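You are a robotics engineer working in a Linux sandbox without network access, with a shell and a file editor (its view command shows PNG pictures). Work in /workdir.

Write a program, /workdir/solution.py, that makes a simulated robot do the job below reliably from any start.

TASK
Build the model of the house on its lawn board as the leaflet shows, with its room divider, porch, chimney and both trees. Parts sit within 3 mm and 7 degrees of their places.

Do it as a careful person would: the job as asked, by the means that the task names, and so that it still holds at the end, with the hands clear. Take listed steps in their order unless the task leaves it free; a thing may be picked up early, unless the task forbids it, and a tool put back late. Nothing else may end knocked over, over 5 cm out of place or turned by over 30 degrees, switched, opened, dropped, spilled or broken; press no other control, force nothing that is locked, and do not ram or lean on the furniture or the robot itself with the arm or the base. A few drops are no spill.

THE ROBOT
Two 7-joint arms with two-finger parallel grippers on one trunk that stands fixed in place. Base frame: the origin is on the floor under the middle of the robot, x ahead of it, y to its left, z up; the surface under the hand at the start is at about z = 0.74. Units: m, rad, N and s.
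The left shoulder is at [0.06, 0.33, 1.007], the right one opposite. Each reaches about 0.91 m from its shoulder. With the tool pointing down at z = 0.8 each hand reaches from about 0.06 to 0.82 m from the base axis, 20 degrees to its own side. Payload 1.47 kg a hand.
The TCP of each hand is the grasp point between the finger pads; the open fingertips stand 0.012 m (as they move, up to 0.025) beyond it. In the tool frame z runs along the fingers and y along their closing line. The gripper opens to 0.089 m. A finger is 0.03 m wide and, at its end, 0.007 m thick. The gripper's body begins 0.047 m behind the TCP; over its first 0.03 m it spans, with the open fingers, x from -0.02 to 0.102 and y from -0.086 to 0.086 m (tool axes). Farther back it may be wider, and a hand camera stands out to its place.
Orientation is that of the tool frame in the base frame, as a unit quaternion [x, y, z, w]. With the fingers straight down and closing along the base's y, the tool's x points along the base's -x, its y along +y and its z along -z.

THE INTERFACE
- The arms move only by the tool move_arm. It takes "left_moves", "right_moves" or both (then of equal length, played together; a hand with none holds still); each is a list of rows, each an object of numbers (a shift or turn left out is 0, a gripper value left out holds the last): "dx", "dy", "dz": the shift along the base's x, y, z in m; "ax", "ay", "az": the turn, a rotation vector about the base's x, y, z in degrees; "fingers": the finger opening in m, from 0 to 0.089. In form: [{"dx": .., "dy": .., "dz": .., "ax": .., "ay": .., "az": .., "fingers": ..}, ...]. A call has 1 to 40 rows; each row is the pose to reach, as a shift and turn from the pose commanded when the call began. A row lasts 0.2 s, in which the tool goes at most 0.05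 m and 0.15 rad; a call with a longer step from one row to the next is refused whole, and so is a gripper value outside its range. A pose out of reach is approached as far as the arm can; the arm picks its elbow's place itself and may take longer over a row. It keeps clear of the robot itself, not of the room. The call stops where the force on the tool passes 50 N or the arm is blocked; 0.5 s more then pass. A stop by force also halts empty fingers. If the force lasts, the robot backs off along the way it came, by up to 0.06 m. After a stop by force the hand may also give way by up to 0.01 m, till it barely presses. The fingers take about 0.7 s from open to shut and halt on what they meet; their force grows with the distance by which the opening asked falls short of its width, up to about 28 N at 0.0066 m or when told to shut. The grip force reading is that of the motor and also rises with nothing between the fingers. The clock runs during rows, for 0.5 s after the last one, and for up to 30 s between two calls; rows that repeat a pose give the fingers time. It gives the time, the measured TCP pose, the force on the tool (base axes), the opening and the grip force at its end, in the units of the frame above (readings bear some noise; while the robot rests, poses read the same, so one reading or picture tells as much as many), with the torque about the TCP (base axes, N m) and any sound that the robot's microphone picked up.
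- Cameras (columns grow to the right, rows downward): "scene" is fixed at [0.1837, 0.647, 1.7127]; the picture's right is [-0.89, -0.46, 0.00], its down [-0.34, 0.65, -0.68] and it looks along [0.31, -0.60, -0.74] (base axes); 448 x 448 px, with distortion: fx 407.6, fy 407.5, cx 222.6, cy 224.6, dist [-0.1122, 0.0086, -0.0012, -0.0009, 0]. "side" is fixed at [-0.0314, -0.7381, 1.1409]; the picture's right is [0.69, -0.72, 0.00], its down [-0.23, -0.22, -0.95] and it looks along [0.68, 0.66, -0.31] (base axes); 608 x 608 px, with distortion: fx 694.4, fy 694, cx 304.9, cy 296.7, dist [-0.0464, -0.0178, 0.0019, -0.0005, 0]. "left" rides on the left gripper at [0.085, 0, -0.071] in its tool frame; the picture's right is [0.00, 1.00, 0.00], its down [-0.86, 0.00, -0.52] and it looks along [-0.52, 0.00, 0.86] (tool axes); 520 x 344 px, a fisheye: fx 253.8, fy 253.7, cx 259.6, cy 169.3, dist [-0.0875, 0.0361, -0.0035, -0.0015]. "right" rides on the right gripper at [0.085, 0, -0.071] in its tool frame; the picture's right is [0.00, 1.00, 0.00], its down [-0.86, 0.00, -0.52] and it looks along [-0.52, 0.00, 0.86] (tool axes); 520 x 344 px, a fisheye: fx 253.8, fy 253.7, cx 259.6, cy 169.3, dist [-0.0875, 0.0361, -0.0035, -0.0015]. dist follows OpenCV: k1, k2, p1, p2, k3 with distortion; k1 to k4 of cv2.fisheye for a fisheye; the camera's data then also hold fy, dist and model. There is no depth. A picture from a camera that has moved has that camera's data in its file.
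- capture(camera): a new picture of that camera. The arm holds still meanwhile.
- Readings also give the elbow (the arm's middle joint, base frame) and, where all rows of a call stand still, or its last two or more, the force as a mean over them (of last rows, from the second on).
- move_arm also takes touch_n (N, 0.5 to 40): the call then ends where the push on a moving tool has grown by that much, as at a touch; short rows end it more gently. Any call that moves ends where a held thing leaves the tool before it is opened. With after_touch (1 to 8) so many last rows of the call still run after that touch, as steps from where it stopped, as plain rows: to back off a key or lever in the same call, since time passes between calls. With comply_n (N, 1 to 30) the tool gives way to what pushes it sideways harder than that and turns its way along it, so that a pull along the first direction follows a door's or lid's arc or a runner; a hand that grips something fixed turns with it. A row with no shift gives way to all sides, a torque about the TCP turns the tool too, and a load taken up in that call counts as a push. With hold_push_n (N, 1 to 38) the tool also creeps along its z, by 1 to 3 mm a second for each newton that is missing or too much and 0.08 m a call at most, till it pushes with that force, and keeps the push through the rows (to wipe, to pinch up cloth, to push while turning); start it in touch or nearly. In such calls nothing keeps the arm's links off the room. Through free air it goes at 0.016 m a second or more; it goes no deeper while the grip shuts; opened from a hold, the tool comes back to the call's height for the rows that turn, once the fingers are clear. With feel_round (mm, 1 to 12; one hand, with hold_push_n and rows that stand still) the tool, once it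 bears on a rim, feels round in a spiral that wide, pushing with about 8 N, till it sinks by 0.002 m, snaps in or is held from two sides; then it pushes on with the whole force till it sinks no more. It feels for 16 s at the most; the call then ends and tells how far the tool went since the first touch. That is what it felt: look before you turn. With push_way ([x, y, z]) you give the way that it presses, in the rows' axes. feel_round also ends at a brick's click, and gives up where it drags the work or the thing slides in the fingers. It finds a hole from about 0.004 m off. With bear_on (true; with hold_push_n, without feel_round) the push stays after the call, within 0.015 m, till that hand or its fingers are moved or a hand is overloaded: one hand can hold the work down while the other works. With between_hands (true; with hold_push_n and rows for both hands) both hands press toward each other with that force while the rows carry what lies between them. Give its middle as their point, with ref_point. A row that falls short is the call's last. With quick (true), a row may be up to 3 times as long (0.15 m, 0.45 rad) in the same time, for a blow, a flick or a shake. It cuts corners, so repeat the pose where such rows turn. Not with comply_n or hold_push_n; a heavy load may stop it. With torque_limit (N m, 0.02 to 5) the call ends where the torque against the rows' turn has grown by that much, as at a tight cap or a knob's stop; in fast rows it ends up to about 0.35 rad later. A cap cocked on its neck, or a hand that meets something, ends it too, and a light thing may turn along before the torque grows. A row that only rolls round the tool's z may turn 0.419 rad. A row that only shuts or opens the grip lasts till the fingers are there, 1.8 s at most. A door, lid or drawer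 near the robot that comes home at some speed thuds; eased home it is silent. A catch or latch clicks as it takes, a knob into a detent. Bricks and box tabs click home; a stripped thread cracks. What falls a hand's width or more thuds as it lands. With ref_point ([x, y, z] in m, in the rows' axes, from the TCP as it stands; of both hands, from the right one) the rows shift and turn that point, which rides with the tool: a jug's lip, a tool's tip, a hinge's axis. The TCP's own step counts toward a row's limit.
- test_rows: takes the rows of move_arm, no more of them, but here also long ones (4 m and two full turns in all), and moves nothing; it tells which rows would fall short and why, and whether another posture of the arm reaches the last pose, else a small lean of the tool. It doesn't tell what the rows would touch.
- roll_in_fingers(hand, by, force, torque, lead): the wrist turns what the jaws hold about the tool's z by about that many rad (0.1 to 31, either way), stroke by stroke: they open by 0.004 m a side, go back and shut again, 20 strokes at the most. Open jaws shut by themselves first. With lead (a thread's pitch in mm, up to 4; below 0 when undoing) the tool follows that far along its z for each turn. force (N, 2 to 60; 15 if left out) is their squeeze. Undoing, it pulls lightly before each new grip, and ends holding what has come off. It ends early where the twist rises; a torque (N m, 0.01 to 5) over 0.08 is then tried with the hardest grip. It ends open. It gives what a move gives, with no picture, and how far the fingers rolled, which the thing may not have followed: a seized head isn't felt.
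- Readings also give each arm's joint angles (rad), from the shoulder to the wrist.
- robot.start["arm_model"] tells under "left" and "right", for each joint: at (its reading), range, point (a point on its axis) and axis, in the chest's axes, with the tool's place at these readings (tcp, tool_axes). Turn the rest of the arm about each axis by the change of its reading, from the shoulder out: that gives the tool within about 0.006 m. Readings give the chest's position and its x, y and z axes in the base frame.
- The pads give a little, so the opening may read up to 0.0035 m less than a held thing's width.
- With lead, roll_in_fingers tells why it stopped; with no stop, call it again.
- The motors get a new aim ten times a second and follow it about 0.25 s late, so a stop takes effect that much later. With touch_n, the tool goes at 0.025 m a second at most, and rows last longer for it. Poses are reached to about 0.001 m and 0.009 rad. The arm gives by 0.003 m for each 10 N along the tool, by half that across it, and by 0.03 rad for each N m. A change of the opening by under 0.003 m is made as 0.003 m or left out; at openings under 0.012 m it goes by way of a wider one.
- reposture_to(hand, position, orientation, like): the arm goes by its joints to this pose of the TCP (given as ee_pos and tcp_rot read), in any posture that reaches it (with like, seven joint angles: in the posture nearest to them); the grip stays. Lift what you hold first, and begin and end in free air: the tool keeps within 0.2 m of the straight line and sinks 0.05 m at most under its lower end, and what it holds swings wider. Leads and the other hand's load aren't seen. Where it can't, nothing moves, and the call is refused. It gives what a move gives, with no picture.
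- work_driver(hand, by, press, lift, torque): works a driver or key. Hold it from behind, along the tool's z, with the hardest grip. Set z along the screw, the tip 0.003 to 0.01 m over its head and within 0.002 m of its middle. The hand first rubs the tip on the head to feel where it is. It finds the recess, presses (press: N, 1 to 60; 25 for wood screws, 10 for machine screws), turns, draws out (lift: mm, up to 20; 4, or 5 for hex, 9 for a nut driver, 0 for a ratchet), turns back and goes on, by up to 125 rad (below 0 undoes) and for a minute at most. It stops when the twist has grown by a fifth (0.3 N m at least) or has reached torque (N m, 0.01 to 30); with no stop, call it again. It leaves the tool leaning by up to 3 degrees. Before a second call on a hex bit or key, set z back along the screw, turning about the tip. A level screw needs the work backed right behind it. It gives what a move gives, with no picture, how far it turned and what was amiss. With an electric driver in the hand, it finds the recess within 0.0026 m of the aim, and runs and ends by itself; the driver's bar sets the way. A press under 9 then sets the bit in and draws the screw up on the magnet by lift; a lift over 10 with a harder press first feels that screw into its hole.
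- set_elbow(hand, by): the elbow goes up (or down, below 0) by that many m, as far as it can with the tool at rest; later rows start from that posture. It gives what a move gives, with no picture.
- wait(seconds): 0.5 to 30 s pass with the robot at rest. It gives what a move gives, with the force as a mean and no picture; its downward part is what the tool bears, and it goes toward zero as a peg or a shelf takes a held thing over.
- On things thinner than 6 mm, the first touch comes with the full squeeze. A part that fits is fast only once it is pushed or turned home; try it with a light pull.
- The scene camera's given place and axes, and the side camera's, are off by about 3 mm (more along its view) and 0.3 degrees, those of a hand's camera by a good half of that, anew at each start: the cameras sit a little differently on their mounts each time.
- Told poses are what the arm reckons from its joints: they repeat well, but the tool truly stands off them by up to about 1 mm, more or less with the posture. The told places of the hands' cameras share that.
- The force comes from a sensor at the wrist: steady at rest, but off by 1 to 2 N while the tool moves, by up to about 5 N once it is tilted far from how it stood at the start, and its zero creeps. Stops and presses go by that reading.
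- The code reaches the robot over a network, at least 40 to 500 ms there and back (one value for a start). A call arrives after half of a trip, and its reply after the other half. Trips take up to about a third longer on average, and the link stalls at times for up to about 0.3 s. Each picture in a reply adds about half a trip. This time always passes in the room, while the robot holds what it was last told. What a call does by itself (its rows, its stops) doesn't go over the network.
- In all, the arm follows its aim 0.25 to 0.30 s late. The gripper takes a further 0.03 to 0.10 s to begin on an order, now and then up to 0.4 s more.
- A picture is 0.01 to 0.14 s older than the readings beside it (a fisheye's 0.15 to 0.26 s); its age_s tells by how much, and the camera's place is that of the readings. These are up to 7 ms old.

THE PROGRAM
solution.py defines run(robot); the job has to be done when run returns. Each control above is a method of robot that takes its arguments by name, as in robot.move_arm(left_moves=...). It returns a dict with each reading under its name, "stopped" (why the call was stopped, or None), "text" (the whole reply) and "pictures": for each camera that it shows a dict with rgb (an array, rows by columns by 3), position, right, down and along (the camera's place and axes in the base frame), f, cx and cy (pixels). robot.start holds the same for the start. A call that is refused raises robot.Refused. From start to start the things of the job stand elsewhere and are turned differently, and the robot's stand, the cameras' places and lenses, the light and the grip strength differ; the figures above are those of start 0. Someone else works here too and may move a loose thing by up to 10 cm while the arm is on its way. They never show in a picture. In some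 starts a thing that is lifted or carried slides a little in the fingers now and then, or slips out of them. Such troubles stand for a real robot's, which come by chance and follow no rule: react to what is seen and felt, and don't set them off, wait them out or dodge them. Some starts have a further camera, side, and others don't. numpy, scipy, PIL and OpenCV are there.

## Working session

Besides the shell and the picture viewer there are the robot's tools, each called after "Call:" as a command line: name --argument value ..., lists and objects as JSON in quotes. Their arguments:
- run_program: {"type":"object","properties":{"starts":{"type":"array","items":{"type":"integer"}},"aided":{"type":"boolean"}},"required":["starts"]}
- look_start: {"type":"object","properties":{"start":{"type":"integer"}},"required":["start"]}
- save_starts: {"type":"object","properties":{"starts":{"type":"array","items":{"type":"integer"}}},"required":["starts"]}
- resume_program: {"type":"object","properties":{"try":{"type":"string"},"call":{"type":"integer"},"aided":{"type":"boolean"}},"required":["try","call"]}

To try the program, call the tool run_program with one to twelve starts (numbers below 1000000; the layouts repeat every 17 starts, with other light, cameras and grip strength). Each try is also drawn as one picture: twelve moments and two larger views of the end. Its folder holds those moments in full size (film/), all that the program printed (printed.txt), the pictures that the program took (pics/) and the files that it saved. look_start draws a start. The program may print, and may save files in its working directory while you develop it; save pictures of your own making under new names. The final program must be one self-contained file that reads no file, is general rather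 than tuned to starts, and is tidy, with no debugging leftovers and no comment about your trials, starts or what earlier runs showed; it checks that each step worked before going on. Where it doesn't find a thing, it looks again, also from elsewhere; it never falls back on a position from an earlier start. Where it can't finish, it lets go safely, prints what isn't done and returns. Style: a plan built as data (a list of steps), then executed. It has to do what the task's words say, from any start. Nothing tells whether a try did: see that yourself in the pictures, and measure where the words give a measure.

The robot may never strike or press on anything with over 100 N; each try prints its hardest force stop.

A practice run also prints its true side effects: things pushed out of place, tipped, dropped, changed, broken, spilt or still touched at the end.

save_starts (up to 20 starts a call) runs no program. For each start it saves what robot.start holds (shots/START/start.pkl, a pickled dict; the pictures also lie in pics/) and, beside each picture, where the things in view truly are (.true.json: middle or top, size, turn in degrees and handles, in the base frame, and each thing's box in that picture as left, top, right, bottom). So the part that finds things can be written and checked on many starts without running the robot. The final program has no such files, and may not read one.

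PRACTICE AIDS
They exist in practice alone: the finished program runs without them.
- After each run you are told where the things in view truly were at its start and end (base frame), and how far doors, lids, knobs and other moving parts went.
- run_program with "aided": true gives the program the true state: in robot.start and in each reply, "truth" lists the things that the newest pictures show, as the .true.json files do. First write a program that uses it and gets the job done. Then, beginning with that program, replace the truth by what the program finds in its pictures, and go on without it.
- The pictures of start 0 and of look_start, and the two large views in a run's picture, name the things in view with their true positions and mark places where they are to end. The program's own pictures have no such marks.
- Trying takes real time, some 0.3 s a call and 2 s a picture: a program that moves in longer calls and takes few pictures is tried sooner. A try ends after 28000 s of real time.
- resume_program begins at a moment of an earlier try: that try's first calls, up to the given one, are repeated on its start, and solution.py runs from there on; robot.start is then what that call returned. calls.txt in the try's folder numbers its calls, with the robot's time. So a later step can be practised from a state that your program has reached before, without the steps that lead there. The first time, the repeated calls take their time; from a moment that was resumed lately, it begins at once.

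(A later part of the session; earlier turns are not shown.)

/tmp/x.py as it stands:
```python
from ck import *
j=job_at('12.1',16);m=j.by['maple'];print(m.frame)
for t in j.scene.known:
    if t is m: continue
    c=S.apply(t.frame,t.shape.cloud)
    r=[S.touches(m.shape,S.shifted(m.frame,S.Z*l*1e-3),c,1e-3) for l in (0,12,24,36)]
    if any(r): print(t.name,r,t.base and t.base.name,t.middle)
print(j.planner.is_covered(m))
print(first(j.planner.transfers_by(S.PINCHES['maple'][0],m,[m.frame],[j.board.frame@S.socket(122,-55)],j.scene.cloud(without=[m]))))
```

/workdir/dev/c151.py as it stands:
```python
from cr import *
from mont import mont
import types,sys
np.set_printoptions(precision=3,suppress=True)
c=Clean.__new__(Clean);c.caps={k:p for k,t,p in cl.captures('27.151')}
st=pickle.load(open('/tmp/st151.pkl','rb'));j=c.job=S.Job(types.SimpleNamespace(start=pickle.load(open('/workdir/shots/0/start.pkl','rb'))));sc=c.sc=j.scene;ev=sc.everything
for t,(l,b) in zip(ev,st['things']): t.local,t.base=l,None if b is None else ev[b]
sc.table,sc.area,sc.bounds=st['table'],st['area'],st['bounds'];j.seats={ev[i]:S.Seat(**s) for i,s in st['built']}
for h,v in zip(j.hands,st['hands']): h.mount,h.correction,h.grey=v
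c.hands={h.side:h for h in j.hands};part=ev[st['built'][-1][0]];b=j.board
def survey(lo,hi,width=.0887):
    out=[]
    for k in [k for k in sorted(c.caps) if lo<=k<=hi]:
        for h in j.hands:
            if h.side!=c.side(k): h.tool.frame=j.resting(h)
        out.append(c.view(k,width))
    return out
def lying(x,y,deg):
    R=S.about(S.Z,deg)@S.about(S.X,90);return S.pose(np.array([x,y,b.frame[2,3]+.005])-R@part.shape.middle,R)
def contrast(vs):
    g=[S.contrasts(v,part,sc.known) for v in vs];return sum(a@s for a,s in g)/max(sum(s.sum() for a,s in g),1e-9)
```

```bash
cd /workdir; cat src/7_job.py | sed -n 330,630p
```

```text
        self.release(hand, part, None)
        part.lose()

    def persist(self, what, action, remedy=None):
        """Tries an action a few times; after each mishap it frees the hands and sees how things stand."""
        for count in range(ATTEMPTS):
            try:
                if count:
                    self.free_hands()
                    self.find_all()
                    self.look_over()
                self.find_all()
                if count > 2 and remedy:
                    remedy()
                return action()
            except Trouble as trouble:
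                print(f"{what}: {trouble}")
        raise Trouble(f"the {what} could not be done")

    # ------------------------------------------------------------------ making room

    def lane(self, name):
        """Poses that cover where the board or the rack is drawn, and where the fingers push it back."""
        home, pull = self.pulls[name]
        end = pull + 0.03 * unit(pull) * (np.linalg.norm(pull) > LEEWAY)
        return [shifted(home, share * end) for share in (0, 0.5, 1)]

    def free_spots(self, part):
        lanes = [apply(frame, SHAPES[name].cloud) for name in self.pulls for frame in self.lane(name)]
        return self.planner.spots(part, lanes)

    def unblock(self, part, ways, fixed=()):
        """The first of some ways to move a part, or None; parts that hinder it are moved off, unless they are fixed."""
        near = [other for other in self.scene.strays
                if other not in (part, *fixed) and np.linalg.norm(other.middle - part.middle) < 0.15]
        near.sort(key=lambda other: np.linalg.norm(other.middle - part.middle))
        for count in range(len(near) + 1):
            for plan in ways(near[:count]):
                if count == 0:
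                    return plan
                hindrance = near[count - 1]
                return self.park(hindrance, (part, *fixed)) and self.unblock(part, ways, (hindrance, *fixed))

    def park(self, part, fixed=()):
        """Moves a loose part out of the way, if it can: the maple, which stands badly, into the holder."""
        holder = self.scene.stands["holder"]
        for place in TREE_SOCKETS if part.name == "maple" and holder.local is not None else ():
            for plan in self.planner.transfers(part, [part.frame], [holder.frame @ place]):
                self.bring(part, plan, holder, Seat(place))
                return True
        return self.lay_anew(part, fixed=fixed)

    def remove(self, part, fixed=()):
        """Insists on moving a loose part out of the way."""
        if not self.park(part, fixed):
            self.slide(part)
            raise Trouble(f"the {part.name} is still in the way")

    def lay_anew(self, part, onward=None, fixed=()):
        """Lays a loose part on a free spot, if it can; with onward, on one from which that finds a way."""
        def ways(ignoring):
            return self.planner.detours(part, self.free_spots(part), ignoring, onward)

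        plan = self.unblock(part, ways, fixed)
        if plan:
            self.take(part, plan)
            self.carry(plan.hand, part, plan.goal, plan.route)
            self.lay_down(plan.hand, part, plan.goal)
        return bool(plan)

    def slide(self, part):
        """Pushes or draws a part that can't be pinched where it lies to a better place, with the shut fingertips."""
        for way, run_up, (hand, tool, arrival) in self.planner.slides(part):
            self.planner.tried.append((part, unit(way)))
            self.arrive(hand, arrival, part, 0)
            is_low = self.clearance(part, tool, 0) < 0.003
            part.lose()
            if run_up:
                hand.approach(tool)
                if is_low:
                    hand.hover(0.002)
                hand.shift(way + run_up * unit(way), step=0.005, touch=4)
                hand.shift(-0.003 * unit(way))
            elif not hand.move(shifted(tool, -0.006 * Z), step=0.004, touch=3):
                hand.rub(way, 6)
            hand.move(backed(hand.frame, STAND_OFF))
            return
        part.doubt()

    def arrive(self, hand, arrival, root, opening):
        """Brings the empty hand to the stand-off of a stroke, and checks that the thing to be moved is still there."""
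        _, joints, descent = arrival
        self.rest(self.other(hand))
        self.fly(hand, descent[0], joints)
        hand.move(*descent, fingers=opening)
        before = root.frame
        if not self.scene.locate(root, [self.look(hand)]):
            root.doubt()
        if root.local is None or root.error(before)[0] > 0.008:
            raise Trouble(f"the {root.name} is not where it was")

    def hand_over(self, part, plan, goal):
        """Holds a part out to the other hand; gives the way for that to take it on."""
        giver = plan.hand
        self.take(part, plan)
        self.carry(giver, part, plan.goal, plan.route)
        self.sight([giver], part, None)
        for meeting in self.planner.meetings(part, giver):
            meeting = min(meeting @ part.symmetries(), key=lambda each: gap(each, part.frame)[1])
            tool = meeting @ inverse(part.local)
            onward = self.planner.takeover(part, giver, plan.pinch, meeting, inverse(part.local), [goal], margin=0.002)
            if onward and gap(tool, giver.frame)[1] < 70 and giver.can_follow([tool]):
                giver.move(tool, step=0.02)
                return onward
        raise Trouble("the other hand can't take it over")

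    def choose(self, part, goal):
        """A way to take a part to a pose, after laying it anew or holding it out to the other hand if need be."""
        for kind in (self.planner.transfers, self.planner.handovers):
            def ways(starts, ignoring):
                return kind(part, starts, [goal], ignoring)

            plan = self.unblock(part, lambda ignoring: ways([part.stance], ignoring))
            if not plan and part.base is None and self.lay_anew(part, ways):
                plan = next(ways([part.frame], ()), None)
                if not plan:
                    raise Trouble("it did not come to lie as planned")
            if plan:
                return plan if kind == self.planner.transfers else self.hand_over(part, plan, goal)
        if part.base is None:
            self.slide(part)
        raise Trouble("there was no way to take it from where it lay")

    def bring(self, part, plan, base, seat):
        """Takes a part to a seat; if it won't go in, it is put back where it came from."""
        hand, source, origin = plan.hand, part.base, upright(part.local)
        place = min(seat.place @ part.symmetries(), key=lambda each: gap(base.frame @ each, plan.goal)[1])
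        self.take(part, plan)
        for route in (plan.route, None):
            try:
                self.find(base)
                self.carry(hand, part, base.frame @ place, route)
                return self.insert(hand, part, base, place, seat)
            except Trouble as trouble:
                if not self.holds(hand, part):
                    raise
                print(f"{part.name}: {trouble}")
        if source in self.scene.stands.values() and source is not base:
            self.find(source)
            self.carry(hand, part, source.frame @ origin)
            self.insert(hand, part, source, origin, Seat(origin))
        raise Trouble("it had to be put down")

    # ------------------------------------------------------------------ the steps

    def build(self, name, seat):
        """Adds a part to the model."""
        def remedy():
            if self.planner.effort(part, self.board.frame @ seat.place) > 2:
                self.draw_near("board", 2)

        part = next(part for part in self.scene.parts if part.name == name and part not in self.seats)
        self.seats[part] = seat
        self.planner.tried.clear()
        self.persist(name, self.complete, remedy)

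    def complete(self):
        """Brings each part that is due and isn't in its seat there, after clearing the board of stray ones."""
        for part, seat in [(part, seat) for part, seat in self.seats.items() if not part.sits(self.board, seat.place)]:
            for other in self.scene.strays:
                spot = apply(inverse(self.board.frame), other.middle)
                if other is not part and np.all(np.abs(spot[:2]) < (0.15, 0.1)):
                    self.remove(other, [part])
            self.find_all()
            self.bring(part, self.choose(part, self.board.frame @ seat.place), self.board, seat)

    def needed_pull(self, stand, effort):
        """How far the board or the rack must come for the arms to work on all of it within some effort."""
        if stand is self.board:
            parts = {part.name: part for part in self.scene.parts if part.base is not stand}
            poses = [(parts[name], shifted(stand.frame @ seat.place, seat.gates[0] * MM * Z))
                     for _, name, seat in (step for step in PLAN if step[0] == "build") if name in parts]
        else:
            poses = [(part, shifted(part.frame, 0.06 * Z)) for part in self.scene.group(stand)[1:]]
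        for pull in np.arange(0, 0.2, 0.02)[:, None] * -stand.frame[:3, 1] * [1, 1, 0]:
            limit = 0.8 * effort if pull.any() else effort
            if all(self.planner.effort(part, shifted(frame, pull)) < limit for part, frame in poses):
                break
        return pull

    def draw_near(self, name, effort):
        """Draws the board or the rack closer by a wall that stands in it, if it is too far away."""
        stand = self.scene.stands[name]
        walls = [part for part in self.scene.group(stand) if part.name in dict(STOCK["rack"])]

        def attempt():
            pull = self.needed_pull(stand, effort)
            if not pull.any() or not walls:
                return
            wall = min(walls, key=lambda part: part.middle[0])
            home = self.pulls[name][0] if name in self.pulls else stand.frame
            self.pulls[name] = home, stand.frame[:3, 3] - home[:3, 3] + pull
            for part in reversed(self.scene.strays):
                if part.base is None and any(touches(stand.shape, frame, apply(part.frame, part.shape.cloud), 0.012)
                                             for frame in self.lane(name)):
                    self.remove(part)
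            self.drag(stand, wall, pull)
            if self.needed_pull(stand, effort).any():
                raise Trouble("it is still too far away")

        if not any(part.name == "roof" for part in self.scene.group(self.board)):
            self.planner.tried.clear()
            self.persist(f"pull on the {name}", attempt)

    def drag(self, stand, wall, way):
        """Moves a board or rack by one of its walls, and leaves that wall upright."""
        plan, place = self.choose(wall, shifted(wall.stance, way)), upright(wall.local)
        self.take(wall, plan)
        hand, before = plan.hand, plan.hand.frame
        try:
            hand.shift(way + 0.004 * unit(way), step=0.005, touch=20)
            stand.frame = shifted(stand.frame, (hand.frame - before)[:3, 3] * [1, 1, 0] - 0.003 * unit(way))
            if self.scene.locate(stand, [self.look(hand)]):
                hand.move(stand.frame @ place @ inverse(wall.local), step=0.005, touch=10)
        finally:
            self.release(hand, wall, stand)
            wall.local = place
        self.sight([hand], wall, stand)

    def push_back(self, name):
        """Pushes the board or the rack back to where it was drawn from."""
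        stand, (home, _) = self.scene.stands[name], self.pulls.get(name, (None, None))

        def missing():
            self.find(stand)
            return (home - stand.frame)[:3, 3] @ stand.frame[:3, 1]

        def attempt():
            if missing() > LEEWAY:
                self.shove(stand, missing())
            if missing() > LEEWAY:
                raise Trouble("it is not back yet")

        if home is not None:
            self.persist(f"push on the {name}", attempt)
            del self.pulls[name]

    def shove(self, stand, distance):
        """Pushes a board or rack away, with the open fingertips against its near side."""
        self.find(stand)
        way = stand.frame[:3, 1]
        point = np.r_[apply(stand.frame, (stand.shape.hull[:, 1].min() - 0.035) * Y)[:2], self.scene.table + 0.004]
        group = self.scene.group(stand)
        cloud = np.vstack([self.scene.cloud(without=group),
                           *(apply(part.frame, part.shape.cloud) + distance * way for part in group[1:])])
        stroke = self.planner.stroke(point, (distance + 0.02) * way, leaning(way, (180, 0)), WIDE_OPEN, cloud)
        if not stroke:
            raise Trouble("there is no room for the fingers")
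        hand, tool, arrival = stroke
        self.arrive(hand, arrival, stand, WIDE_OPEN)
        hand.approach(tool)
        hand.shift((distance + 0.019) * way, step=0.005, touch=20)
        stand.frame = shifted(stand.frame, max((hand.frame[:3, 3] - tool[:3, 3]) @ way - 0.019, 0) * way)
        hand.move(shifted(hand.frame, -0.02 * way), shifted(hand.frame, 0.08 * Z - 0.02 * way), step=0.02)
        if not self.scene.locate(stand, [self.look(hand)]):
            stand.lose()

    def inspect(self):
        """Looks the model over, and sets again whatever has left its place."""
        def attempt():
            self.look_over()
            self.find_all()
            self.complete()

        self.persist("check of the model", attempt)

    def withdraw(self):
        """Lets go of everything, and takes both hands away from the table."""
        for _ in range(3):
            with suppress(Trouble):
                self.free_hands()
                for hand in self.hands:
                    self.rest(hand)
                return


def run(robot):
    job, left = Job(robot), list(PLAN)
    try:
        while left:
            action, *arguments = left[0]
            getattr(job, action)(*arguments)
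            left.pop(0)
        print("The house is built.")
    except Exception as trouble:
        print(f"Stopped: {trouble}.")
        print("Not done:", ", ".join(" ".join(step[:2]) for step in left if step[0] != "withdraw"))
        job.withdraw()
```

```bash
cd /workdir; cat src/5_scene.py; cat dev/patch.py; ls
```

```text
# ---------------------------------------------------------------------------- the table

LEVEL = np.array([1, 1, 0.3]), np.array([0.15, 0.15, 1])      # how freely a resting thing shifts and turns
# How a part may slide in the fingers: down and across (mm), and round their closing line (degrees).
SLIDES = [(down, across, angle) for down in range(-9, 11) for across in (0, -4, 4) for angle in range(-6, 7, 2)
          if (down >= 0 and not across) or (angle % 4 == 0 and not (across and down % 3))]
# How it may lean in a socket, or roll in the fingers if it is round: degrees about its own axes.
LEANS = [size * about(Z, heading) @ X for size in (3, 6, 9, 13) for heading in range(0, 360, 45)]


class Scene:
    """What is believed to be on the table, kept up to date from pictures."""

    def __init__(self):
        self.table, self.area = 0.74, None      # its height, and the corners of where things may be laid
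        self.bounds = np.array([(0.2, -0.7), (0.95, 0.7)])      # and of where they are looked for
        self.stands = {name: Thing(name, SHAPES[name]) for name in ("board", "rack", "holder")}
        self.parts = [Thing(name, SHAPES[name], place, self.stands[stand])
                      for stand, stock in STOCK.items() for name, place in stock]
        self.parts += [Thing(name, SHAPES[name]) for name in ("roof", "canopy", "maple", "fir")]
        self.everything = [*self.stands.values(), *self.parts]

    @property
    def known(self):
        return [thing for thing in self.everything if (thing.base or thing).local is not None]

    @property
    def loose(self):
        """The things that rest on the table by themselves, found or not."""
        return [thing for thing in self.everything if thing.base is None]

    @property
    def strays(self):
        """The parts that have been seen outside any socket."""
        return [part for part in self.parts if part.base is None and part.local is not None]

    def group(self, root):
        return [root, *(part for part in self.parts if part.base is root)]

    def cloud(self, without=()):
        return np.vstack([apply(thing.frame, thing.shape.cloud) for thing in self.known if thing not in without])

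    def around(self, part):
        """The other things that may be under a part or beside it."""
        return [thing for thing in self.known if thing is not part
                and np.linalg.norm((thing.middle - part.middle)[:2]) < thing.shape.radius + part.shape.radius]

    def settle(self, part, without=()):
        """Lets the model of a part sink, and tip by a few degrees, until it rests on what is under it."""
        for _ in range(3):
            points = apply(part.frame, part.shape.facing(-part.frame[2, :3]))
            centre, heights = apply(part.frame, part.shape.centre), points[:, 2] - self.table
            for thing in set(self.around(part)) - set(without):
                downward = np.tile(-thing.frame[2, :3], (len(points), 1))
                reach = thing.shape.cast(apply(inverse(thing.frame), points + 0.006 * Z), downward)[0]
                heights = np.minimum(heights, reach - 0.006)
            levers = np.c_[np.cross(points - centre, Z)[:, :2], np.ones(len(points))]
            change = linprog(Z, -levers, heights, bounds=[(-0.08, 0.08), (-0.08, 0.08), (-1, 1)]).x
            part.frame = shifted(turned(part.frame, turn(change * [1, 1, 0]), centre), change * Z)

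    def dropped(self, part, frame):
        """Where a part would come to rest from some pose."""
        model = Thing(part.name, part.shape, frame)
        for _ in range(3):
            self.settle(model, [part])
        return model.frame

    def is_propped(self, part):
        """Whether the model of a part touches two things, so that it may be leaning."""
        points = apply(part.frame, part.shape.cloud)
        gaps = [thing.shape.depth(apply(inverse(thing.frame), points)).min() for thing in self.around(part)]
        return np.sum(np.abs([points[:, 2].min() - self.table, *gaps]) < 4.5 * MM) > 1

    def is_socketed(self, part):
        """Whether the model of a part has its foot in a slot or a hole."""
        foot = apply(part.frame, part.shape.hull[part.shape.hull[:, 2] < MM] * [0.7, 0.3, 0])
        for stand in set(self.around(part)) & set(self.stands.values()):
            points = apply(inverse(stand.frame), foot)
            colours = stand.shape.cast(points + 0.02 * Z, np.tile(-Z, (len(points), 1)))[1]
            if part.frame[2, 2] > 0.9 and -0.012 < points[:, 2].min() < -0.003 and HOLE in colours:
                return True
        return False

    def is_likely(self, root):
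        """Whether the model of a loose thing lies as it could: steadily, and not within others but for a socket."""
        if root not in self.parts or self.is_socketed(root):
            return True
        points = apply(root.frame, root.shape.points[:300])
        sunk = sum(np.mean(thing.shape.depth(apply(inverse(thing.frame), points)) < -2 * MM)
                   for thing in self.around(root))
        return sunk < 0.1 and (max(map(root.nearness, root.attitudes())) > 0.97 or self.is_propped(root))

    def measure(self, root, views):
        """Fits a loose thing to the pictures, at rest if they allow it; gives the edge points found and sought."""
        group = self.group(root)
        if root.name in self.stands:
            root.frame = upright(root.frame)
            return sum(fit([Freedom(group, 4 * LEVEL[0], [1, 1, 3] * LEVEL[1])], views, self.known).values())
        counts = fit([Freedom(group, [4, 4, 2], 3)], views, self.known)[root]
        if self.is_socketed(root):
            return counts
        free, needed = root.frame, 0.9 if self.is_propped(root) else 0.7 * (counts[0] > 0.65 * counts[1])
        self.settle(root)
        at_rest = fit([Freedom(group, [4, 4, 0.4], [0.2, 0.2, 3])], views, self.known, reaches=(5, 3, 2, 2))[root]
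        if at_rest[0] >= needed * counts[0]:
            return at_rest
        root.frame = free
        return counts

    def weigh(self, root, views):
        """Measures a loose thing; gives how much speaks for it being there, and the share of its edges found."""
        found, sought = self.measure(root, views)
        edges, colours = found / max(sought, 1), colour_match(self.group(root), views, self.known)[0]
        least_edges, least_colours = (0.35, 0.2) if found > 500 else (0.5, 0.2 if edges > 0.8 else 0.45)
        is_twin = any(other.name == root.name and root.error(other.frame)[0] < 6 * MM for other in self.around(root))
        if is_twin or sought < 12 or edges < least_edges or colours < least_colours:
            return 0, 0
        return found * edges ** 3 * colours * root.odds(root.middle) * (1 if self.is_likely(root) else 0.3), edges

    @staticmethod
    def slips(part, pivot):
        """Other poses that a held or standing part may have taken, and how much speaks against each."""
        is_held = part.base.name == "tool"
        for lean in LEANS if part.name in ROUND or not is_held else ():
            yield turned(part.frame, about(part.frame[:3, :3] @ lean, 1), pivot), 8 + 0.7 * np.linalg.norm(lean)
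        for rise in () if is_held else (2, 4, 6, 8):
            yield shifted(part.frame, rise * MM * Z), 8 + 0.7 * rise
        tool = part.base.frame
        down = unit(-tool[2, :3] * [1, 0, 1])
        for fall, across, angle in SLIDES if is_held else ():
            slid = shifted(turned(part.grasped, about(Y, angle), apply(inverse(tool), pivot)),
                           (fall * down + across * np.cross(Y, down)) * MM)
            doubt = max(0.2 * fall, -0.8 * fall) + 2.5 * abs(across) + (1.2 if fall > 2 else 2.5) * abs(angle)
            yield tool @ slid, doubt

    def track(self, part, base, views, settled=False, levels=()):
        """Fits a part that is held or stands in a socket, with the stand under it; gives the share of edges found.

        A settled part keeps its pose unless another fits clearly better.  Levels are heights at which it may rest.
        """
        if part.base.name == "tool":
            tool, tilt = part.base.frame, 1.5 if part.name in ROUND else 0.5
            spreads, axes, pivot = ([1, 0.3, 1], [tilt, 1.2, tilt]), tool[:3, :3], apply(tool, 0.012 * Z)
        else:
            spreads, axes, pivot = (1, 2), part.frame[:3, :3], part.frame[:3, 3]
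        tight, usual = (Freedom([part], *np.multiply(scale, spreads), axes, pivot) for scale in (0.1, 1))
        others = [Freedom([view], 1.5, 0.3, pivot=view.origin) for view in views[1:]]
        if base:
            others.append(Freedom([each for each in self.group(base) if each is not part], 2 * LEVEL[0], LEVEL[1]))
        sought = fit([tight, *others], views, self.known, reaches=(6, 4, 2, 2))[part][1]
        margin = 5 + 0.1 * sought if settled else 4

        def worth(trial):
            part.frame, doubt = trial
            rests = any(abs(part.frame[2, 3] - level) < 1.4 * MM for level in levels)
            return support(part, views, self.known) - doubt + rests * (margin + 10)

        slips = [(frame, margin + doubt) for frame, doubt in self.slips(part, pivot) if sought > 15]
        part.frame, jumped = max([(part.frame, 0), *slips], key=worth)
        freedom = usual if jumped or not settled else tight
        found, sought = fit([freedom], views, self.known, reaches=(3, 2, 2))[part]
        return (found + 3) / (sought + 5)

    def confirm(self, part, views, settled=False):
        """Measures a part that should stand in a socket, if it can be seen; forgets its place if it isn't there."""
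        if colour_match([part], views, self.known)[1] > 120:
            is_there = self.track(part, part.base, views, settled) >= 0.5
            if part.name == "column":       # its edges are faint against the porch floor
                is_there = support(part, views, self.known) > -10
            if not is_there or see_through(part, views, self.known) > 0.3:
                part.lose()

    def candidates(self, root, search):
        """Poses in which a loose thing would explain colours that nothing else in the pictures does."""
        def rests(rotations, heights):
            return np.array([root.resting(rotation, self.table + height * MM)
                             for rotation in rotations for height in heights])

        if root.name in self.stands:
            return search.improve(search.guesses(rests([np.eye(3)], [0])), (12, 12, 0), (0, 0, 12))[:2]
        level = search.improve(search.guesses(rests(root.attitudes(), (0, 0, 10, 20, 20))), (12, 12, 0), (0, 0, 12))
        anyhow = Rotation.random(100, search.random).as_matrix()
        askew = rests([*root.attitudes() * 20, *anyhow], (0, 10, 20, 40, 60, 80))
        found = [*level[:6], *search.improve(level, (6, 6, 6), (10, 10, 10))[:2],
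                 *search.improve(search.guesses(askew), (10, 10, 10), (20, 20, 20), rounds=12)[:3]]
        if root.name == "column":       # when it stands, its sides are as grey as the table
            search = search.above(50 * MM)
            found += list(search.improve(search.guesses(rests([np.eye(3)], (0, 19))), (4, 4, 0), (0, 0, 0))[:5])
        return found if root.last is None else [*found, root.last]

    def locate(self, root, views):
        """Finds a loose thing in these pictures, first of all where it was seen last."""
        before = [] if root.local is None else [root.local]
        results, search, bounds = [(0, 0, root.local)], None, self.bounds.copy()
        for frame in before or ([] if root.last is None else [root.last]):
            bounds[1, 0] = max(bounds[1, 0], frame[0, 3] + 0.1)

        def consider(frames, trust=1):
            for root.frame in frames:
                worth, share = self.weigh(root, views)
                is_rash = len(views) < 3 and worth < 15 and any(root.error(frame)[0] > 0.015 for frame in before)
                if worth > 0 and not is_rash:
                    results.append((trust * worth, share, root.frame))
            return max(results, key=lambda result: result[0])

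        worth, share, frame = consider(before)
        for enough in (0.6, 0.5) if root.name in self.stands else (0.78, 0.85, 0.8):
            if share >= enough:
                break
            root.frame = np.eye(4)
            search = search or Search(self.group(root), views, self.known, bounds)
            worth, share, frame = consider(self.candidates(root, search))
        flips = [turned(np.eye(4), about(X, 180), root.shape.middle + rise * MM * Z) for rise in (0, FOOT / 2)]
        if worth and root.name == "canopy":     # it looks the same either way up
            frame = frame @ flips[0] if frame[2, 2] < 0 else frame
        elif worth and root.name not in (*self.stands, *ROUND[1:]) and frame[2, 2] < 0.9 + 0.2 * (len(results) > 2):
            worth, share, frame = consider(frame @ flips, 1 if search else 0.7)
        if worth and root.name in ROUND and abs(frame[2, 2]) < 0.9:     # its roll is made such that y is level
            side = unit(np.cross(Z, frame[:3, 2]))
            frame = pose(frame[:3, 3], np.c_[np.cross(side, frame[:3, 2]), side, frame[:3, 2]])
        root.local = frame
        if worth and root.name == "roof":
            self.turn_roof(root, views)
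        return worth > 0

    def turn_roof(self, roof, views):
        """Turns the model of the roof so that its chimney hole is on the dark patch."""
        votes = 0
        for view, side in itertools.product(views, (1, -1)):
            points = np.array([(end * (50 + x), side * (28 + y), RIDGE + 5.6 - PITCH * (28 + y))
                               for end in (side, -side) for x in (-4, 0, 4) for y in (-4, 0, 4)])
            points = apply(roof.frame, points * MM)
            if visible(view, points, self.known).all():
                hole, slates = np.split(np.log(view.colours(view.project(points)[None])[0] + 6), 2)
                votes += side * (min(abs(hole.mean() - slates.mean()), 0.6) - 0.15)
        if votes < -0.2:
            roof.frame = roof.frame @ socket(0, 0, 180, 0)

    def chart(self, views):
        """Notes where things may be laid: among those that are there, and to their sides if the table is bare there."""
        footprint = self.cloud()[:, :2]
        self.area = np.array([footprint.min(axis=0), footprint.max(axis=0)])
        near, far = self.area[:, 0]
        short_of_leaflet = self.stands["board"].middle[0] + 0.15
        self.bounds = np.array([(self.front_edge(views) + 0.006, self.area[0, 1] - 0.25),
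                                (short_of_leaflet, self.area[1, 1] + 0.25)])
        for end, more in ((0, -0.14), (1, 0.14)):
            strip = np.array([(x, self.area[end, 1] + share * more, self.table)
                              for x in np.linspace(near, (near + far) / 2, 8) for share in (0.3, 0.6, 1)])
            bare = [(view.likeness(view.colours(view.project(strip)[None])[0], np.array(TABLE_COLOUR)) > 0.5)
                    & visible(view, strip, self.known) for view in views]
            self.area[end, 1] += more * (np.any(bare, axis=0).mean() > 0.9)

    def front_edge(self, views):
        """Where the table ends: at the strongest change of brightness on the near side of the things."""
        xs = self.area[0, 0] - np.arange(0, 0.15, 0.003)
        grid = np.array([[(x, y, self.table) for y in np.linspace(-0.3, 0.3, 40)] for x in xs])
        changes = []
        for view in views:
            shown = view.shows(view.project(grid))
            brightness = np.log(view.colours(view.project(grid)).mean(axis=-1) + 6)
            changes.append(np.sum((brightness[:-2] - brightness[2:]) * (shown[:-2] & shown[2:]), axis=1))
        return xs[1 + np.abs(np.sum(changes, axis=0)).argmax()]

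    def review(self, view):
        """Notices loose things that someone has moved, and finds them again if they are in view."""
        for root in self.loose:
            if root.local is not None:
                share, size = colour_match(self.group(root), [view], self.known)
                if share < 0.55 and size > 300:
                    self.locate(root, [view])
# ---- development aids: log, record, checkpoints
import pickle, time, os, base64, traceback
np.set_printoptions(precision=1, suppress=True, linewidth=250)
DEV = dict(calls=0, t=0.0, truth=[], log=None, job=None, hook=None)
TRUE = {'board': 'lawn board', 'divider': 'room divider', 'gable': 'gable wall', 'door': 'model door', 'column': 'porch column', 'fir': 'model fir', 'maple': 'model maple', 'chimney': 'model chimney', 'canopy': 'porch canopy', 'roof': 'model roof', 'holder': 'small parts holder', 'rack': 'wall holder'}
def log(*a):
    DEV['log'].write('%4d %5.0f ' % (DEV['calls'], DEV['t']) + ' '.join(map(str, a)) + '\n'); DEV['log'].flush()
_print = print
def print(*a):
    log('PRINT', *a); text = ' '.join(map(str, a)).split('; the commanded')[0][:110]
    if text not in DEV.setdefault('said', []): DEV['said'].append(text); _print('[%d]' % DEV['calls'], text)
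def vec(a, b):
    return np.r_[(b[:3, 3] - a[:3, 3]) / MM, np.degrees(turn_vector(b[:3, :3] @ a[:3, :3].T))]
def truth(thing):
    c = [t for t in DEV['truth'] if t['name'] == TRUE.get(thing.name, thing.name)]
    if not c or (thing.base or thing).local is None: return ''
    t = min(c, key=lambda t: np.linalg.norm(t['centre'] - thing.middle))
    return 'true%s t%s' % ((thing.middle - t['centre']) / MM, t['tilt'])
class Recorder:
    def __init__(s, robot):
        s.r, s.start, s.Refused = robot, robot.start, robot.Refused
        s.f = None if vars(robot).get('fake') else open('rec.pkl', 'wb')
        s.save('start', {}, robot.start)
    def save(s, name, k, rep):
        if s.f:
            rep = dict(rep); rep['pictures'] = {c: {a: b for a, b in p.items() if a != 'rgb'} for c, p in (rep.get('pictures') or {}).items()}
            pickle.dump((name, k, rep), s.f); s.f.flush()
    def __getattr__(s, name):
        def call(**k):
            DEV['calls'] += 1
            if DEV['t'] - DEV.setdefault('t1', DEV['t']) > globals().get('CAP', 1500): raise SystemExit('dev time cap')
            if time.time() - DEV['t0'] > globals().get('REAL', 3300): raise SystemExit('dev real time cap')
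            try: rep = getattr(s.r, name)(**k)
            except s.Refused as e:
                s.save(name, k, {'refused': str(e)}); log('REFUSED', name, e); raise
            s.save(name, k, rep); DEV['t'] = rep.get('time_s', DEV['t']); DEV['last'] = rep
            if name == 'capture': DEV['truth'] = rep.get('truth', [])
            extra = [l for l in rep['text'].split('\n') if l and not l.startswith(('time_s', 'left_', 'right_', 'chest', 'truth')) and 'joints allow' not in l]
            if name != 'capture' and extra and extra != ['every row is in reach']: log('   text', name, ' / '.join(extra)[:260])
            return rep
        return call
def wrap(cls, name):
    def deco(f):
        old = getattr(cls, name); setattr(cls, name, lambda *a, **k: f(old, *a, **k))
    return deco
@wrap(Hand, 'move')
def _(old, h, *c, **k):
    a = h.frame
    try: return old(h, *c, **k)
    finally:
        r = DEV['last']
        log('  move', h.side[0], 'by', vec(a, c[-1])[:3], 'err', vec(c[-1], h.frame), 'F', r.get(h.side + '_wrist_force'), 'w%.1f' % (h.width / MM), k.get('touch', ''))
@wrap(Hand, 'grip')
def _(old, h, o):
    old(h, o); log('  grip', h.side[0], o, 'w%.1f' % (h.width / MM), 'F', DEV['last'][h.side + '_wrist_force'])
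@wrap(Hand, 'reposture')
def _(old, h, g, q):
    old(h, g, q); log('  repo', h.side[0], g[:3, 3] / MM, 'err', vec(g, h.frame), 'like', q, 'got', np.array(DEV['last'][h.side + '_joint angles']))
@wrap(Hand, 'calibrate')
def _(old, h, v):
    old(h, v); log('calib', h.side, vec(np.eye(4), h.correction), h.grey)
@wrap(Job, 'look')
def _(old, j, h, *a, **k):
    v = old(j, h, *a, **k); v.truth, v.call, v.side, v.hands = DEV['truth'], DEV['calls'], h.side, [(e.frame, e.width) for e in j.hands]; return v
_fit = fit
def fit(freedoms, views, things, **k):
    before = [f.members[0].frame for f in freedoms]
    counts = _fit(freedoms, views, things, **k)
    out = []
    if DEV.get('quiet'): return counts
    for f, b in zip(freedoms, before):
        m = f.members[0]
        if isinstance(m, Thing):
            out.append('%s %s %s c%.2f %s' % (m.name, vec(b, m.frame), sum(counts[t] for t in f.members), colour_match(f.members, views, things)[0], truth(m)))
        else: out.append('cam %s' % vec(b, m.frame))
    if things and not (len(freedoms) == 1 and freedoms[0].members[0].base): log('  fit', [v.call for v in views], ' | '.join(out))
    if DEV['hook']: DEV['hook'](freedoms, views, things, counts)
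    return counts
@wrap(Scene, 'locate')
def _(old, s, root, views, *a):
    ev = s.everything; t = time.time(); before = root.local; DEV['quiet'] = True; DEV['weighs'] = []
    rec = dict(part=ev.index(root), table=s.table, bounds=s.bounds, things=[(t.local, ev.index(t.base) if t.base in ev else None) if t.base is None or t.base in ev else (None, None) for t in ev],
               views=[dict(call=v.call, side=v.side, frame=v.frame, grey=v.grey, focal=v.focal, centre=v.centre, distortion=v.distortion, hands=v.hands, truth=v.truth) for v in views])
    try: r = old(s, root, views, *a)
    finally: DEV['quiet'] = False
    rec['old'] = root.local if r else None
    with open(DEV.get('casedir', '') + 'finds.pkl', 'ab') as f: pickle.dump(rec, f)
    keep, DEV['truth'] = DEV['truth'], [t for v in views for t in v.truth]
    log(' locate', root.name, '%d views' % len(views), r, *((root.middle / MM, 'tilt %.0f' % slant(root.frame[:3, 2], Z), truth(root), 'NEW' if before is None else vec(before, root.frame)) if r else ()), DEV['weighs'], '%.1fs' % (time.time() - t))
    DEV['truth'] = keep; return r
@wrap(Scene, 'weigh')
def _(old, s, root, views):
    r = old(s, root, views); DEV.get('weighs', []).append('%d/%.2f' % r); return r
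@wrap(Job, 'take')
def _(old, j, part, plan):
    h = plan.hand; a, b = plan.start @ plan.hold, plan.goal @ plan.hold
    log('TAKE', part.name, h.side, 'tilt %.0f/%.0f stretch %.2f/%.2f' % (slant(a[:3, 2], -Z), slant(b[:3, 2], -Z), h.arm.stretch(a), h.arm.stretch(b)), 'hold', plan.hold[:3, 3] / MM, 'to', plan.goal[:3, 3] / MM)
    DEV['grasp'] = (None,)
    return old(j, part, plan)
@wrap(Job, 'sight')
def _(old, j, hands, part, base, *a, **k):
    r = old(j, hands, part, base, *a, **k)
    if base: rel = inverse(base.frame) @ part.frame; log(' sight', part.name, 'on', base.name, rel[:3, 3] / MM, 'lean', np.degrees(rel[:2, 2]), 'yaw %.1f' % np.degrees(np.arctan2(rel[1, 0], rel[0, 0])), truth(part))
    return r
@wrap(Scene, 'track')
def _(old, s, part, base, views, *a, **k):
    ev = s.everything; held = part.base.name == 'tool'
    if held and DEV.get('grasp', (None,))[0] is not part: DEV['grasp'] = (part, part.local)
    if not held: DEV['grasp'] = (None,)
    rec = dict(part=ev.index(part), base=ev.index(base) if base else None, table=s.table, tool=part.base.frame if held else None, grasp=part.grasped, truth=DEV['truth'], settled=k.get('settled', bool(a and a[0])), levels=k.get('levels', ()),
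               things=[(t.local, ev.index(t.base) if t.base in ev else None) for t in ev],
               views=[dict(call=v.call, side=v.side, frame=v.frame, grey=v.grey, focal=v.focal, centre=v.centre, distortion=v.distortion, hands=v.hands) for v in views])
    with open(DEV.get('sightfile', 'sights.pkl'), 'ab') as f: pickle.dump(rec, f)
    r = DEV['share'] = old(s, part, base, views, *a, **k)
    c = [t for t in DEV['truth'] if t['name'] == TRUE.get(part.name, part.name)]
    if held and c:
        t = min(c, key=lambda t: np.linalg.norm(t['centre'] - part.middle)); g = DEV['grasp'][1]
        log('  inhand', part.name, 'true', (apply(inverse(part.base.frame), np.array(t['centre'])) - apply(g, part.shape.middle)) / MM,
            'est', (apply(part.local, part.shape.middle) - apply(g, part.shape.middle)) / MM, vec(g, part.local)[3:], 'tilt', t['tilt'], '%.0f' % slant((part.base.frame @ g)[:3, 2], Z))
    return r
def state(j):
    ev = j.scene.everything
    return dict(things=[(t.local, ev.index(t.base) if t.base in ev else None) for t in ev], table=j.scene.table, area=j.scene.area, bounds=j.scene.bounds, pulls=j.pulls,
                built=[(ev.index(p), s.__dict__) for p, s in j.seats.items()], hands=[(h.mount, h.correction, h.grey) for h in j.hands])
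def restore(j, st):
    ev = j.scene.everything
    for t, (l, b) in zip(ev, st['things']): t.local, t.base = l, None if b is None else ev[b]
    j.scene.table, j.scene.area, j.pulls = st['table'], st['area'], st['pulls']
    j.scene.bounds = st.get('bounds', j.scene.bounds)
    j.seats = {ev[i]: Seat(**s) for i, s in st['built']}
    for h, v in zip(j.hands, st['hands']): h.mount, h.correction, h.grey = v
DEPTH = [0]
for _name in {step[0] for step in PLAN}:
    @wrap(Job, _name)
    def _(old, j, *a, _name=_name):
        if not DEPTH[0]:
            DEV['job'] = j; k = DEV['step'] = DEV.get('step', -1) + 1
            if DEV.get('resume'): restore(j, DEV.pop('resume'))
            log('STEP', k, _name, *a[:1], j.scene.area.ravel() / MM if k == 1 else '', 'real %.0f cpu %.0f' % (time.time() - DEV['t0'], time.process_time()))
            if k and DEV.get('save'): pickle.dump(dict(state=state(j), step=k, call=DEV['calls'], start=DEV['start']), open('step%d.pkl' % k, 'wb'))
        DEPTH[0] += 1
        try: return old(j, *a)
        finally: DEPTH[0] -= 1
DROPPED = set()
@wrap(Job, 'carry')
def _(old, j, hand, part, goal, route=None):
    if 'DROP' in globals() and route and part not in DROPPED and (part.name.split()[0] in DROP[1] or DROP[1] == 'all'):
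        DROPPED.add(part); rng = DEV.setdefault('rng', np.random.default_rng(int(abs(DEV['seed']) * 1e6)))
        if rng.random() < DROP[0]:
            old(j, hand, part, goal, route[:max(1, int(len(route) * rng.uniform(0.15, 0.9)))])
            hand.read(hand.robot.move_arm(**hand.rows([shifted(hand.frame, k * 0.004 * unit(route[-1][:3, 3] - route[0][:3, 3])) for k in range(1, 7)], fingers=min(hand.pinch.width + 0.005, WIDE_OPEN))))
            hand.shift(0.03 * Z); hand.grip(0)
            raise Trouble('FORCED DROP')
    return old(j, hand, part, goal, route)
@wrap(Job, 'build')
def _(old, j, name, seat):
    try: old(j, name, seat)
    except Trouble as e:
        if 'DROP' not in globals(): raise
        raise SystemExit('GAVE UP %s' % e)
_run = run
def run(robot):
    DEV['log'] = open(vars(robot).get('logfile', 'log.txt'), 'w'); DEV['t0'] = time.time(); DEV['save'] = not vars(robot).get('fake')
    r = Recorder(robot); DEV['seed'] = sum(r.start['left_ee_pos']) + sum(np.mean(p['rgb']) for p in r.start['pictures'].values())
    if 'RESUME' in globals():
        ck = pickle.loads(base64.b64decode(RESUME)); DEV['resume'], DEV['step'], DEV['calls'] = ck['state'], ck['step'] - 1, ck['call']
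        del PLAN[:ck['step']]
        now = r.wait(seconds=0.5); r.start = {**ck['start'], **{k: v for k, v in now.items() if k != 'pictures'}}
    DEV['start'] = {'arm_model': r.start['arm_model'], 'pictures': {h: {**r.start['pictures'][h], 'rgb': np.zeros((2, 2, 3))} for h in HANDS}}
    if 'LAST' in globals(): del PLAN[LAST + 1 - (DEV.get('step', -1) + 1):]
    try: _run(r)
    except SystemExit as e: print(e)
    except Exception:
        log(traceback.format_exc()); print('CRASH', traceback.format_exc().strip().split('\n')[-1])
    log('END real %.0f cpu %.0f' % (time.time() - DEV['t0'], time.process_time()))
@wrap(Job, 'choose')
def _(old, j, part, goal):
    if part.base is None:
        c = [t for t in DEV['truth'] if t['name'] == TRUE.get(part.name, part.name)]
        pickle.dump(dict(state=state(j), part=j.scene.everything.index(part), goal=goal, start=DEV['start'], truth=c), open(DEV.get('casedir', '') + 'case%d.pkl' % DEV['calls'], 'wb'))
    return old(j, part, goal)
@wrap(Job, 'withdraw')
def _(old, j):
    import sys
    if sys.exc_info()[1] is not None and not isinstance(sys.exc_info()[1], Trouble): log(traceback.format_exc()); print('CRASH', traceback.format_exc().strip().split('\n')[-3][:100])
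    return old(j)
@wrap(Scene, 'confirm')
def _(old, s, part, views, *a, **k):
    base, f = part.base, part.frame; see = see_through(part, views, s.known); size = colour_match([part], views, s.known)[1]
    keep, DEV['truth'] = DEV['truth'], [t for v in views for t in v.truth]
    old(s, part, views, *a, **k)
    log(' confirm', part.name, 'size %.0f see %.2f share %.2f' % (size, see, DEV.get('share', 0)), 'LOST' if part.local is None else vec(f, part.frame), truth(part)); DEV['truth'] = keep
@wrap(Job, 'slide')
def _(old, j, part):
    log('SLIDE', part.name); return old(j, part)
@wrap(Hand, 'rub')
def _(old, h, way, force):
    a = h.frame; old(h, way, force); log('  rub', way / MM, vec(a, h.frame)[:3])
@wrap(Job, 'hand_over')
def _(old, j, part, *a):
    log('HANDOVER', part.name); return old(j, part, *a)
@wrap(Job, 'set_aside')
def _(old, j, hand, part):
    log('SET ASIDE', part.name); return old(j, hand, part)
@wrap(Planner, 'route')
def _(old, *a):
    if 't0' in DEV and time.time() - DEV['t0'] > globals().get('REAL', 3300): raise SystemExit('dev real time cap')
    return old(*a)
@wrap(Job, 'find')
def _(old, j, root):
    try: return old(j, root)
    except Trouble as e:
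        if 'DROP' in globals() and 'nowhere' in str(e): raise SystemExit(str(e))
        raise
@wrap(Hand, 'hover')
def _(old, h, height):
    a = h.frame; old(h, height); log('  hover', '%.1f' % (height / MM), vec(a, h.frame)[:3])
data
dev
pics
runs
shots
solution.py
src
start0
view
```

```bash
cd /workdir/dev; export OMP_NUM_THREADS=1 OPENBLAS_NUM_THREADS=1; cat cr.py; cat x.py; cat pl.py; cat slides.py; cat ../runs/027*151*/printed.txt 2>/dev/null | head -40; ls ../runs | tail -30
```

```text
# helpers to rebuild scenes from a clean run
import os,json,glob,cv2,numpy as np,build,replay,cl,pickle
S=build.load(7)
class Clean:
    def __init__(s,run):
        s.caps={c:p for c,t,p in cl.captures(run)};d=replay.rundir(run)
        s.mount=S.pose((0.085,0,-0.071),S.Rotation.from_matrix(np.array([[0,1,0],[-0.857,0,-0.515],[-0.515,0,0.857]]).T).as_matrix())
        st=pickle.load(open('/workdir/shots/0/start.pkl','rb'))
        s.hands={}
        class R: start=st
        s.job=S.Job(R);s.sc=s.job.scene
        for h in s.job.hands: s.hands[h.side]=h
        calls=sorted(s.caps)[:8];s.survey=[]
        for half in (calls[:4],calls[4:]):
            vs=[s.view(c,tint=True) for c in half];s.hands[s.side(half[0])].calibrate(vs);s.survey+=vs
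        for root in s.sc.loose*2:
            if s.sc.locate(root,s.survey) and root is s.job.board: s.sc.table=root.frame[2,3]-S.BOARD_HEIGHT*S.MM
        s.sc.chart(s.survey)
    def side(s,c): return os.path.basename(s.caps[c]).split('_')[1][:-4]
    def place(s,c,width=0.0887):
        h=s.hands[s.side(c)];h.tool.frame=cl.view(s.caps[c],S).frame@S.inverse(h.mount);h.width=width
    def view(s,c,width=0.0887,tint=False):
        p=s.caps[c];h=s.hands[s.side(c)];pic=json.load(open(p[:-3]+'json'));pic['rgb']=cv2.imread(p)[...,::-1]
        class R:
            def capture(**k): return {'pictures':{h.side:pic}}
        h.robot=R;h.width=width;v=s.job.look(h,tint);v.call=c;return v
    def seat(s,n):
        for _,name,seat in [x for x in S.PLAN if x[0]=='build'][:n]:
            part=next(p for p in s.sc.parts if p.name==name and p not in s.job.seats);s.job.seats[part]=seat;part.base=s.job.board;part.local=seat.place
        return part,seat
from c151 import *
part.lose();part.last=lying(.604,.057,179);part.misses=[part.last[:3,3]+part.last[:3,:3]@part.shape.middle]
for tag,vs in (('s2',survey(440,481)),('s2a',survey(440,462)),('s4',survey(570,592))):
    part.frame=np.eye(4);s=S.Search([part],vs,sc.known,sc.bounds);T=np.array([lying(.617,.06,-1),lying(.617,.06,179),lying(.579,-.016,-124),lying(.585,-.011,67)])
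    print(tag,len(vs),s.rate(T))
    for k in range(2):
        C=np.array(sc.candidates(part,s));print([(int(r),*(S.apply(f,part.shape.middle)*1e3).astype(int).tolist(),int(S.slant(f[:3,2],S.Z))) for r,f in zip(s.rate(C),C)])
# planner-only dry run on saved cases: python3 pl.py k/n pattern | cases...
import sys,time,numpy as np,traceback
from case import load,listing,S,desc
def dry(a,verbose=False):
    job,part,goal,c=load(a);out=[];sc=job.scene
    sc.bounds=c['state'].get('bounds',np.array([sc.area[0]-[.05,.2],sc.area[1]+[.1,.2]]))
    def take(p,plan): job.plan=plan;job.planner.tried.append((p,plan.hand,plan.hold))
    def lay(hand,p,g): out.append('LAY %s %s tilt%.0f'%(p.name,desc(job.plan),S.slant(g[:3,2],S.Z)));p.base=None;p.frame=g
    def bring(p,plan,base,seat): out.append('BRING %s %s'%(p.name,desc(plan)));p.base=base;p.frame=plan.goal
    def slide(p):
        for way,run,st in job.planner.slides(p):
            out.append('%s %s z%.0f'%('PUSH' if run else 'RUB',(way*1e3).round()[:2],(st[1][2,3]-.025-sc.table)*1e3));p.frame=sc.dropped(p,S.shifted(p.frame,way-.004*S.unit(way)));return
        out.append('NOSLIDE');raise StopIteration
    def hand_over(p,plan,g):
        out.append('HAND '+desc(plan));return job.planner.takeover(p,plan.hand,plan.pinch,plan.goal,plan.hold,[g])
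    job.take,job.lay_down,job.bring,job.slide,job.hand_over,job.carry=take,lay,bring,slide,hand_over,lambda *a:None
    t=time.time()
    for k in range(3):
        try:
            job.bring(part,job.choose(part,goal),job.board,None);break
        except S.Trouble as e:
            if 'no way' not in str(e): out.append('T:%s'%e)
        except StopIteration: break
    return part,out,time.time()-t
if __name__=='__main__':
    if '/' in sys.argv[1]:
        k,n=map(int,sys.argv[1].split('/'));cases=listing(sys.argv[2:])[k::n]
    else: cases=sys.argv[1:]
    for a in cases:
        try:
            part,out,t=dry(a)
            if len(out)>1 or t>3 or not out[0].startswith('BRING') or '/' not in sys.argv[1]: print(a,part.name,'%.0fs'%t,' | '.join(out),flush=True)
        except Exception: print(a,traceback.format_exc(),flush=True)
import sys,glob,re,numpy as np
for d in sorted(glob.glob('/workdir/runs/%03d_start*'%int(sys.argv[1]))):
    out=[];first=True
    for l in open(d+'/log.txt'):
        if ' TAKE ' in l: first=True;prev=np.zeros(3);touched=False
        if 'as much as' in l: touched=True
        m=re.search(r'^ *(\d+) +\d+ +inhand (.*) true \[(.*?)\] est \[(.*?)\] \[(.*?)\] tilt (\S+) (\d+)',l)
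        if m and not touched:
            t,e,r=(np.array(list(map(float,m[k].split()))) for k in (3,4,5))
            if np.linalg.norm(t-prev)>(3.3 if first else 2) or abs(r[1])>2.5 or abs(float(m[6])-float(m[7]))>2.5: out.append('%s %s%s true%s est%s r%.0f t%s/%s'%(m[1],m[2][:6],'*' if first else '',t,e,r[1],m[6],m[7]))
            prev=t;first=False
    print(d.split('_')[-1],' | '.join(out)[:420])
column: stopped in row 2 (right hand): the held thing left the tool
column: the column is not where it was
column: it has moved
column: the fingers closed on 0.0 mm
column: the fingers closed on 0.0 mm
column: the column is not where it was
column: there was no way to take it from where it lay
column: there was no way to take it from where it lay
column: there was no way to take it from where it lay
column: there was no way to take it from where it lay
column: there was no way to take it from where it lay
column: it has moved
column: the fingers closed on 0.0 mm
column: there was no way to take it from where it lay
column: it is not where it was
column: there was no way to take it from where it lay
Stopped: the column could not be done.
Not done: build column, build column, inspect, build canopy, build roof, build chimney, push_back board, build maple, build fir, inspect
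021_start137
022_start203
023_start138
023_start139
023_start140
023_start141
023_start142
023_start143
023_start144
023_start145
023_start146
023_start147
023_start148
023_start149
024_start145
025_start145
026_start145
027_start150
027_start151
027_start152
027_start153
027_start154
027_start155
027_start156
027_start157
027_start158
027_start159
027_start160
027_start161
028_start151
```

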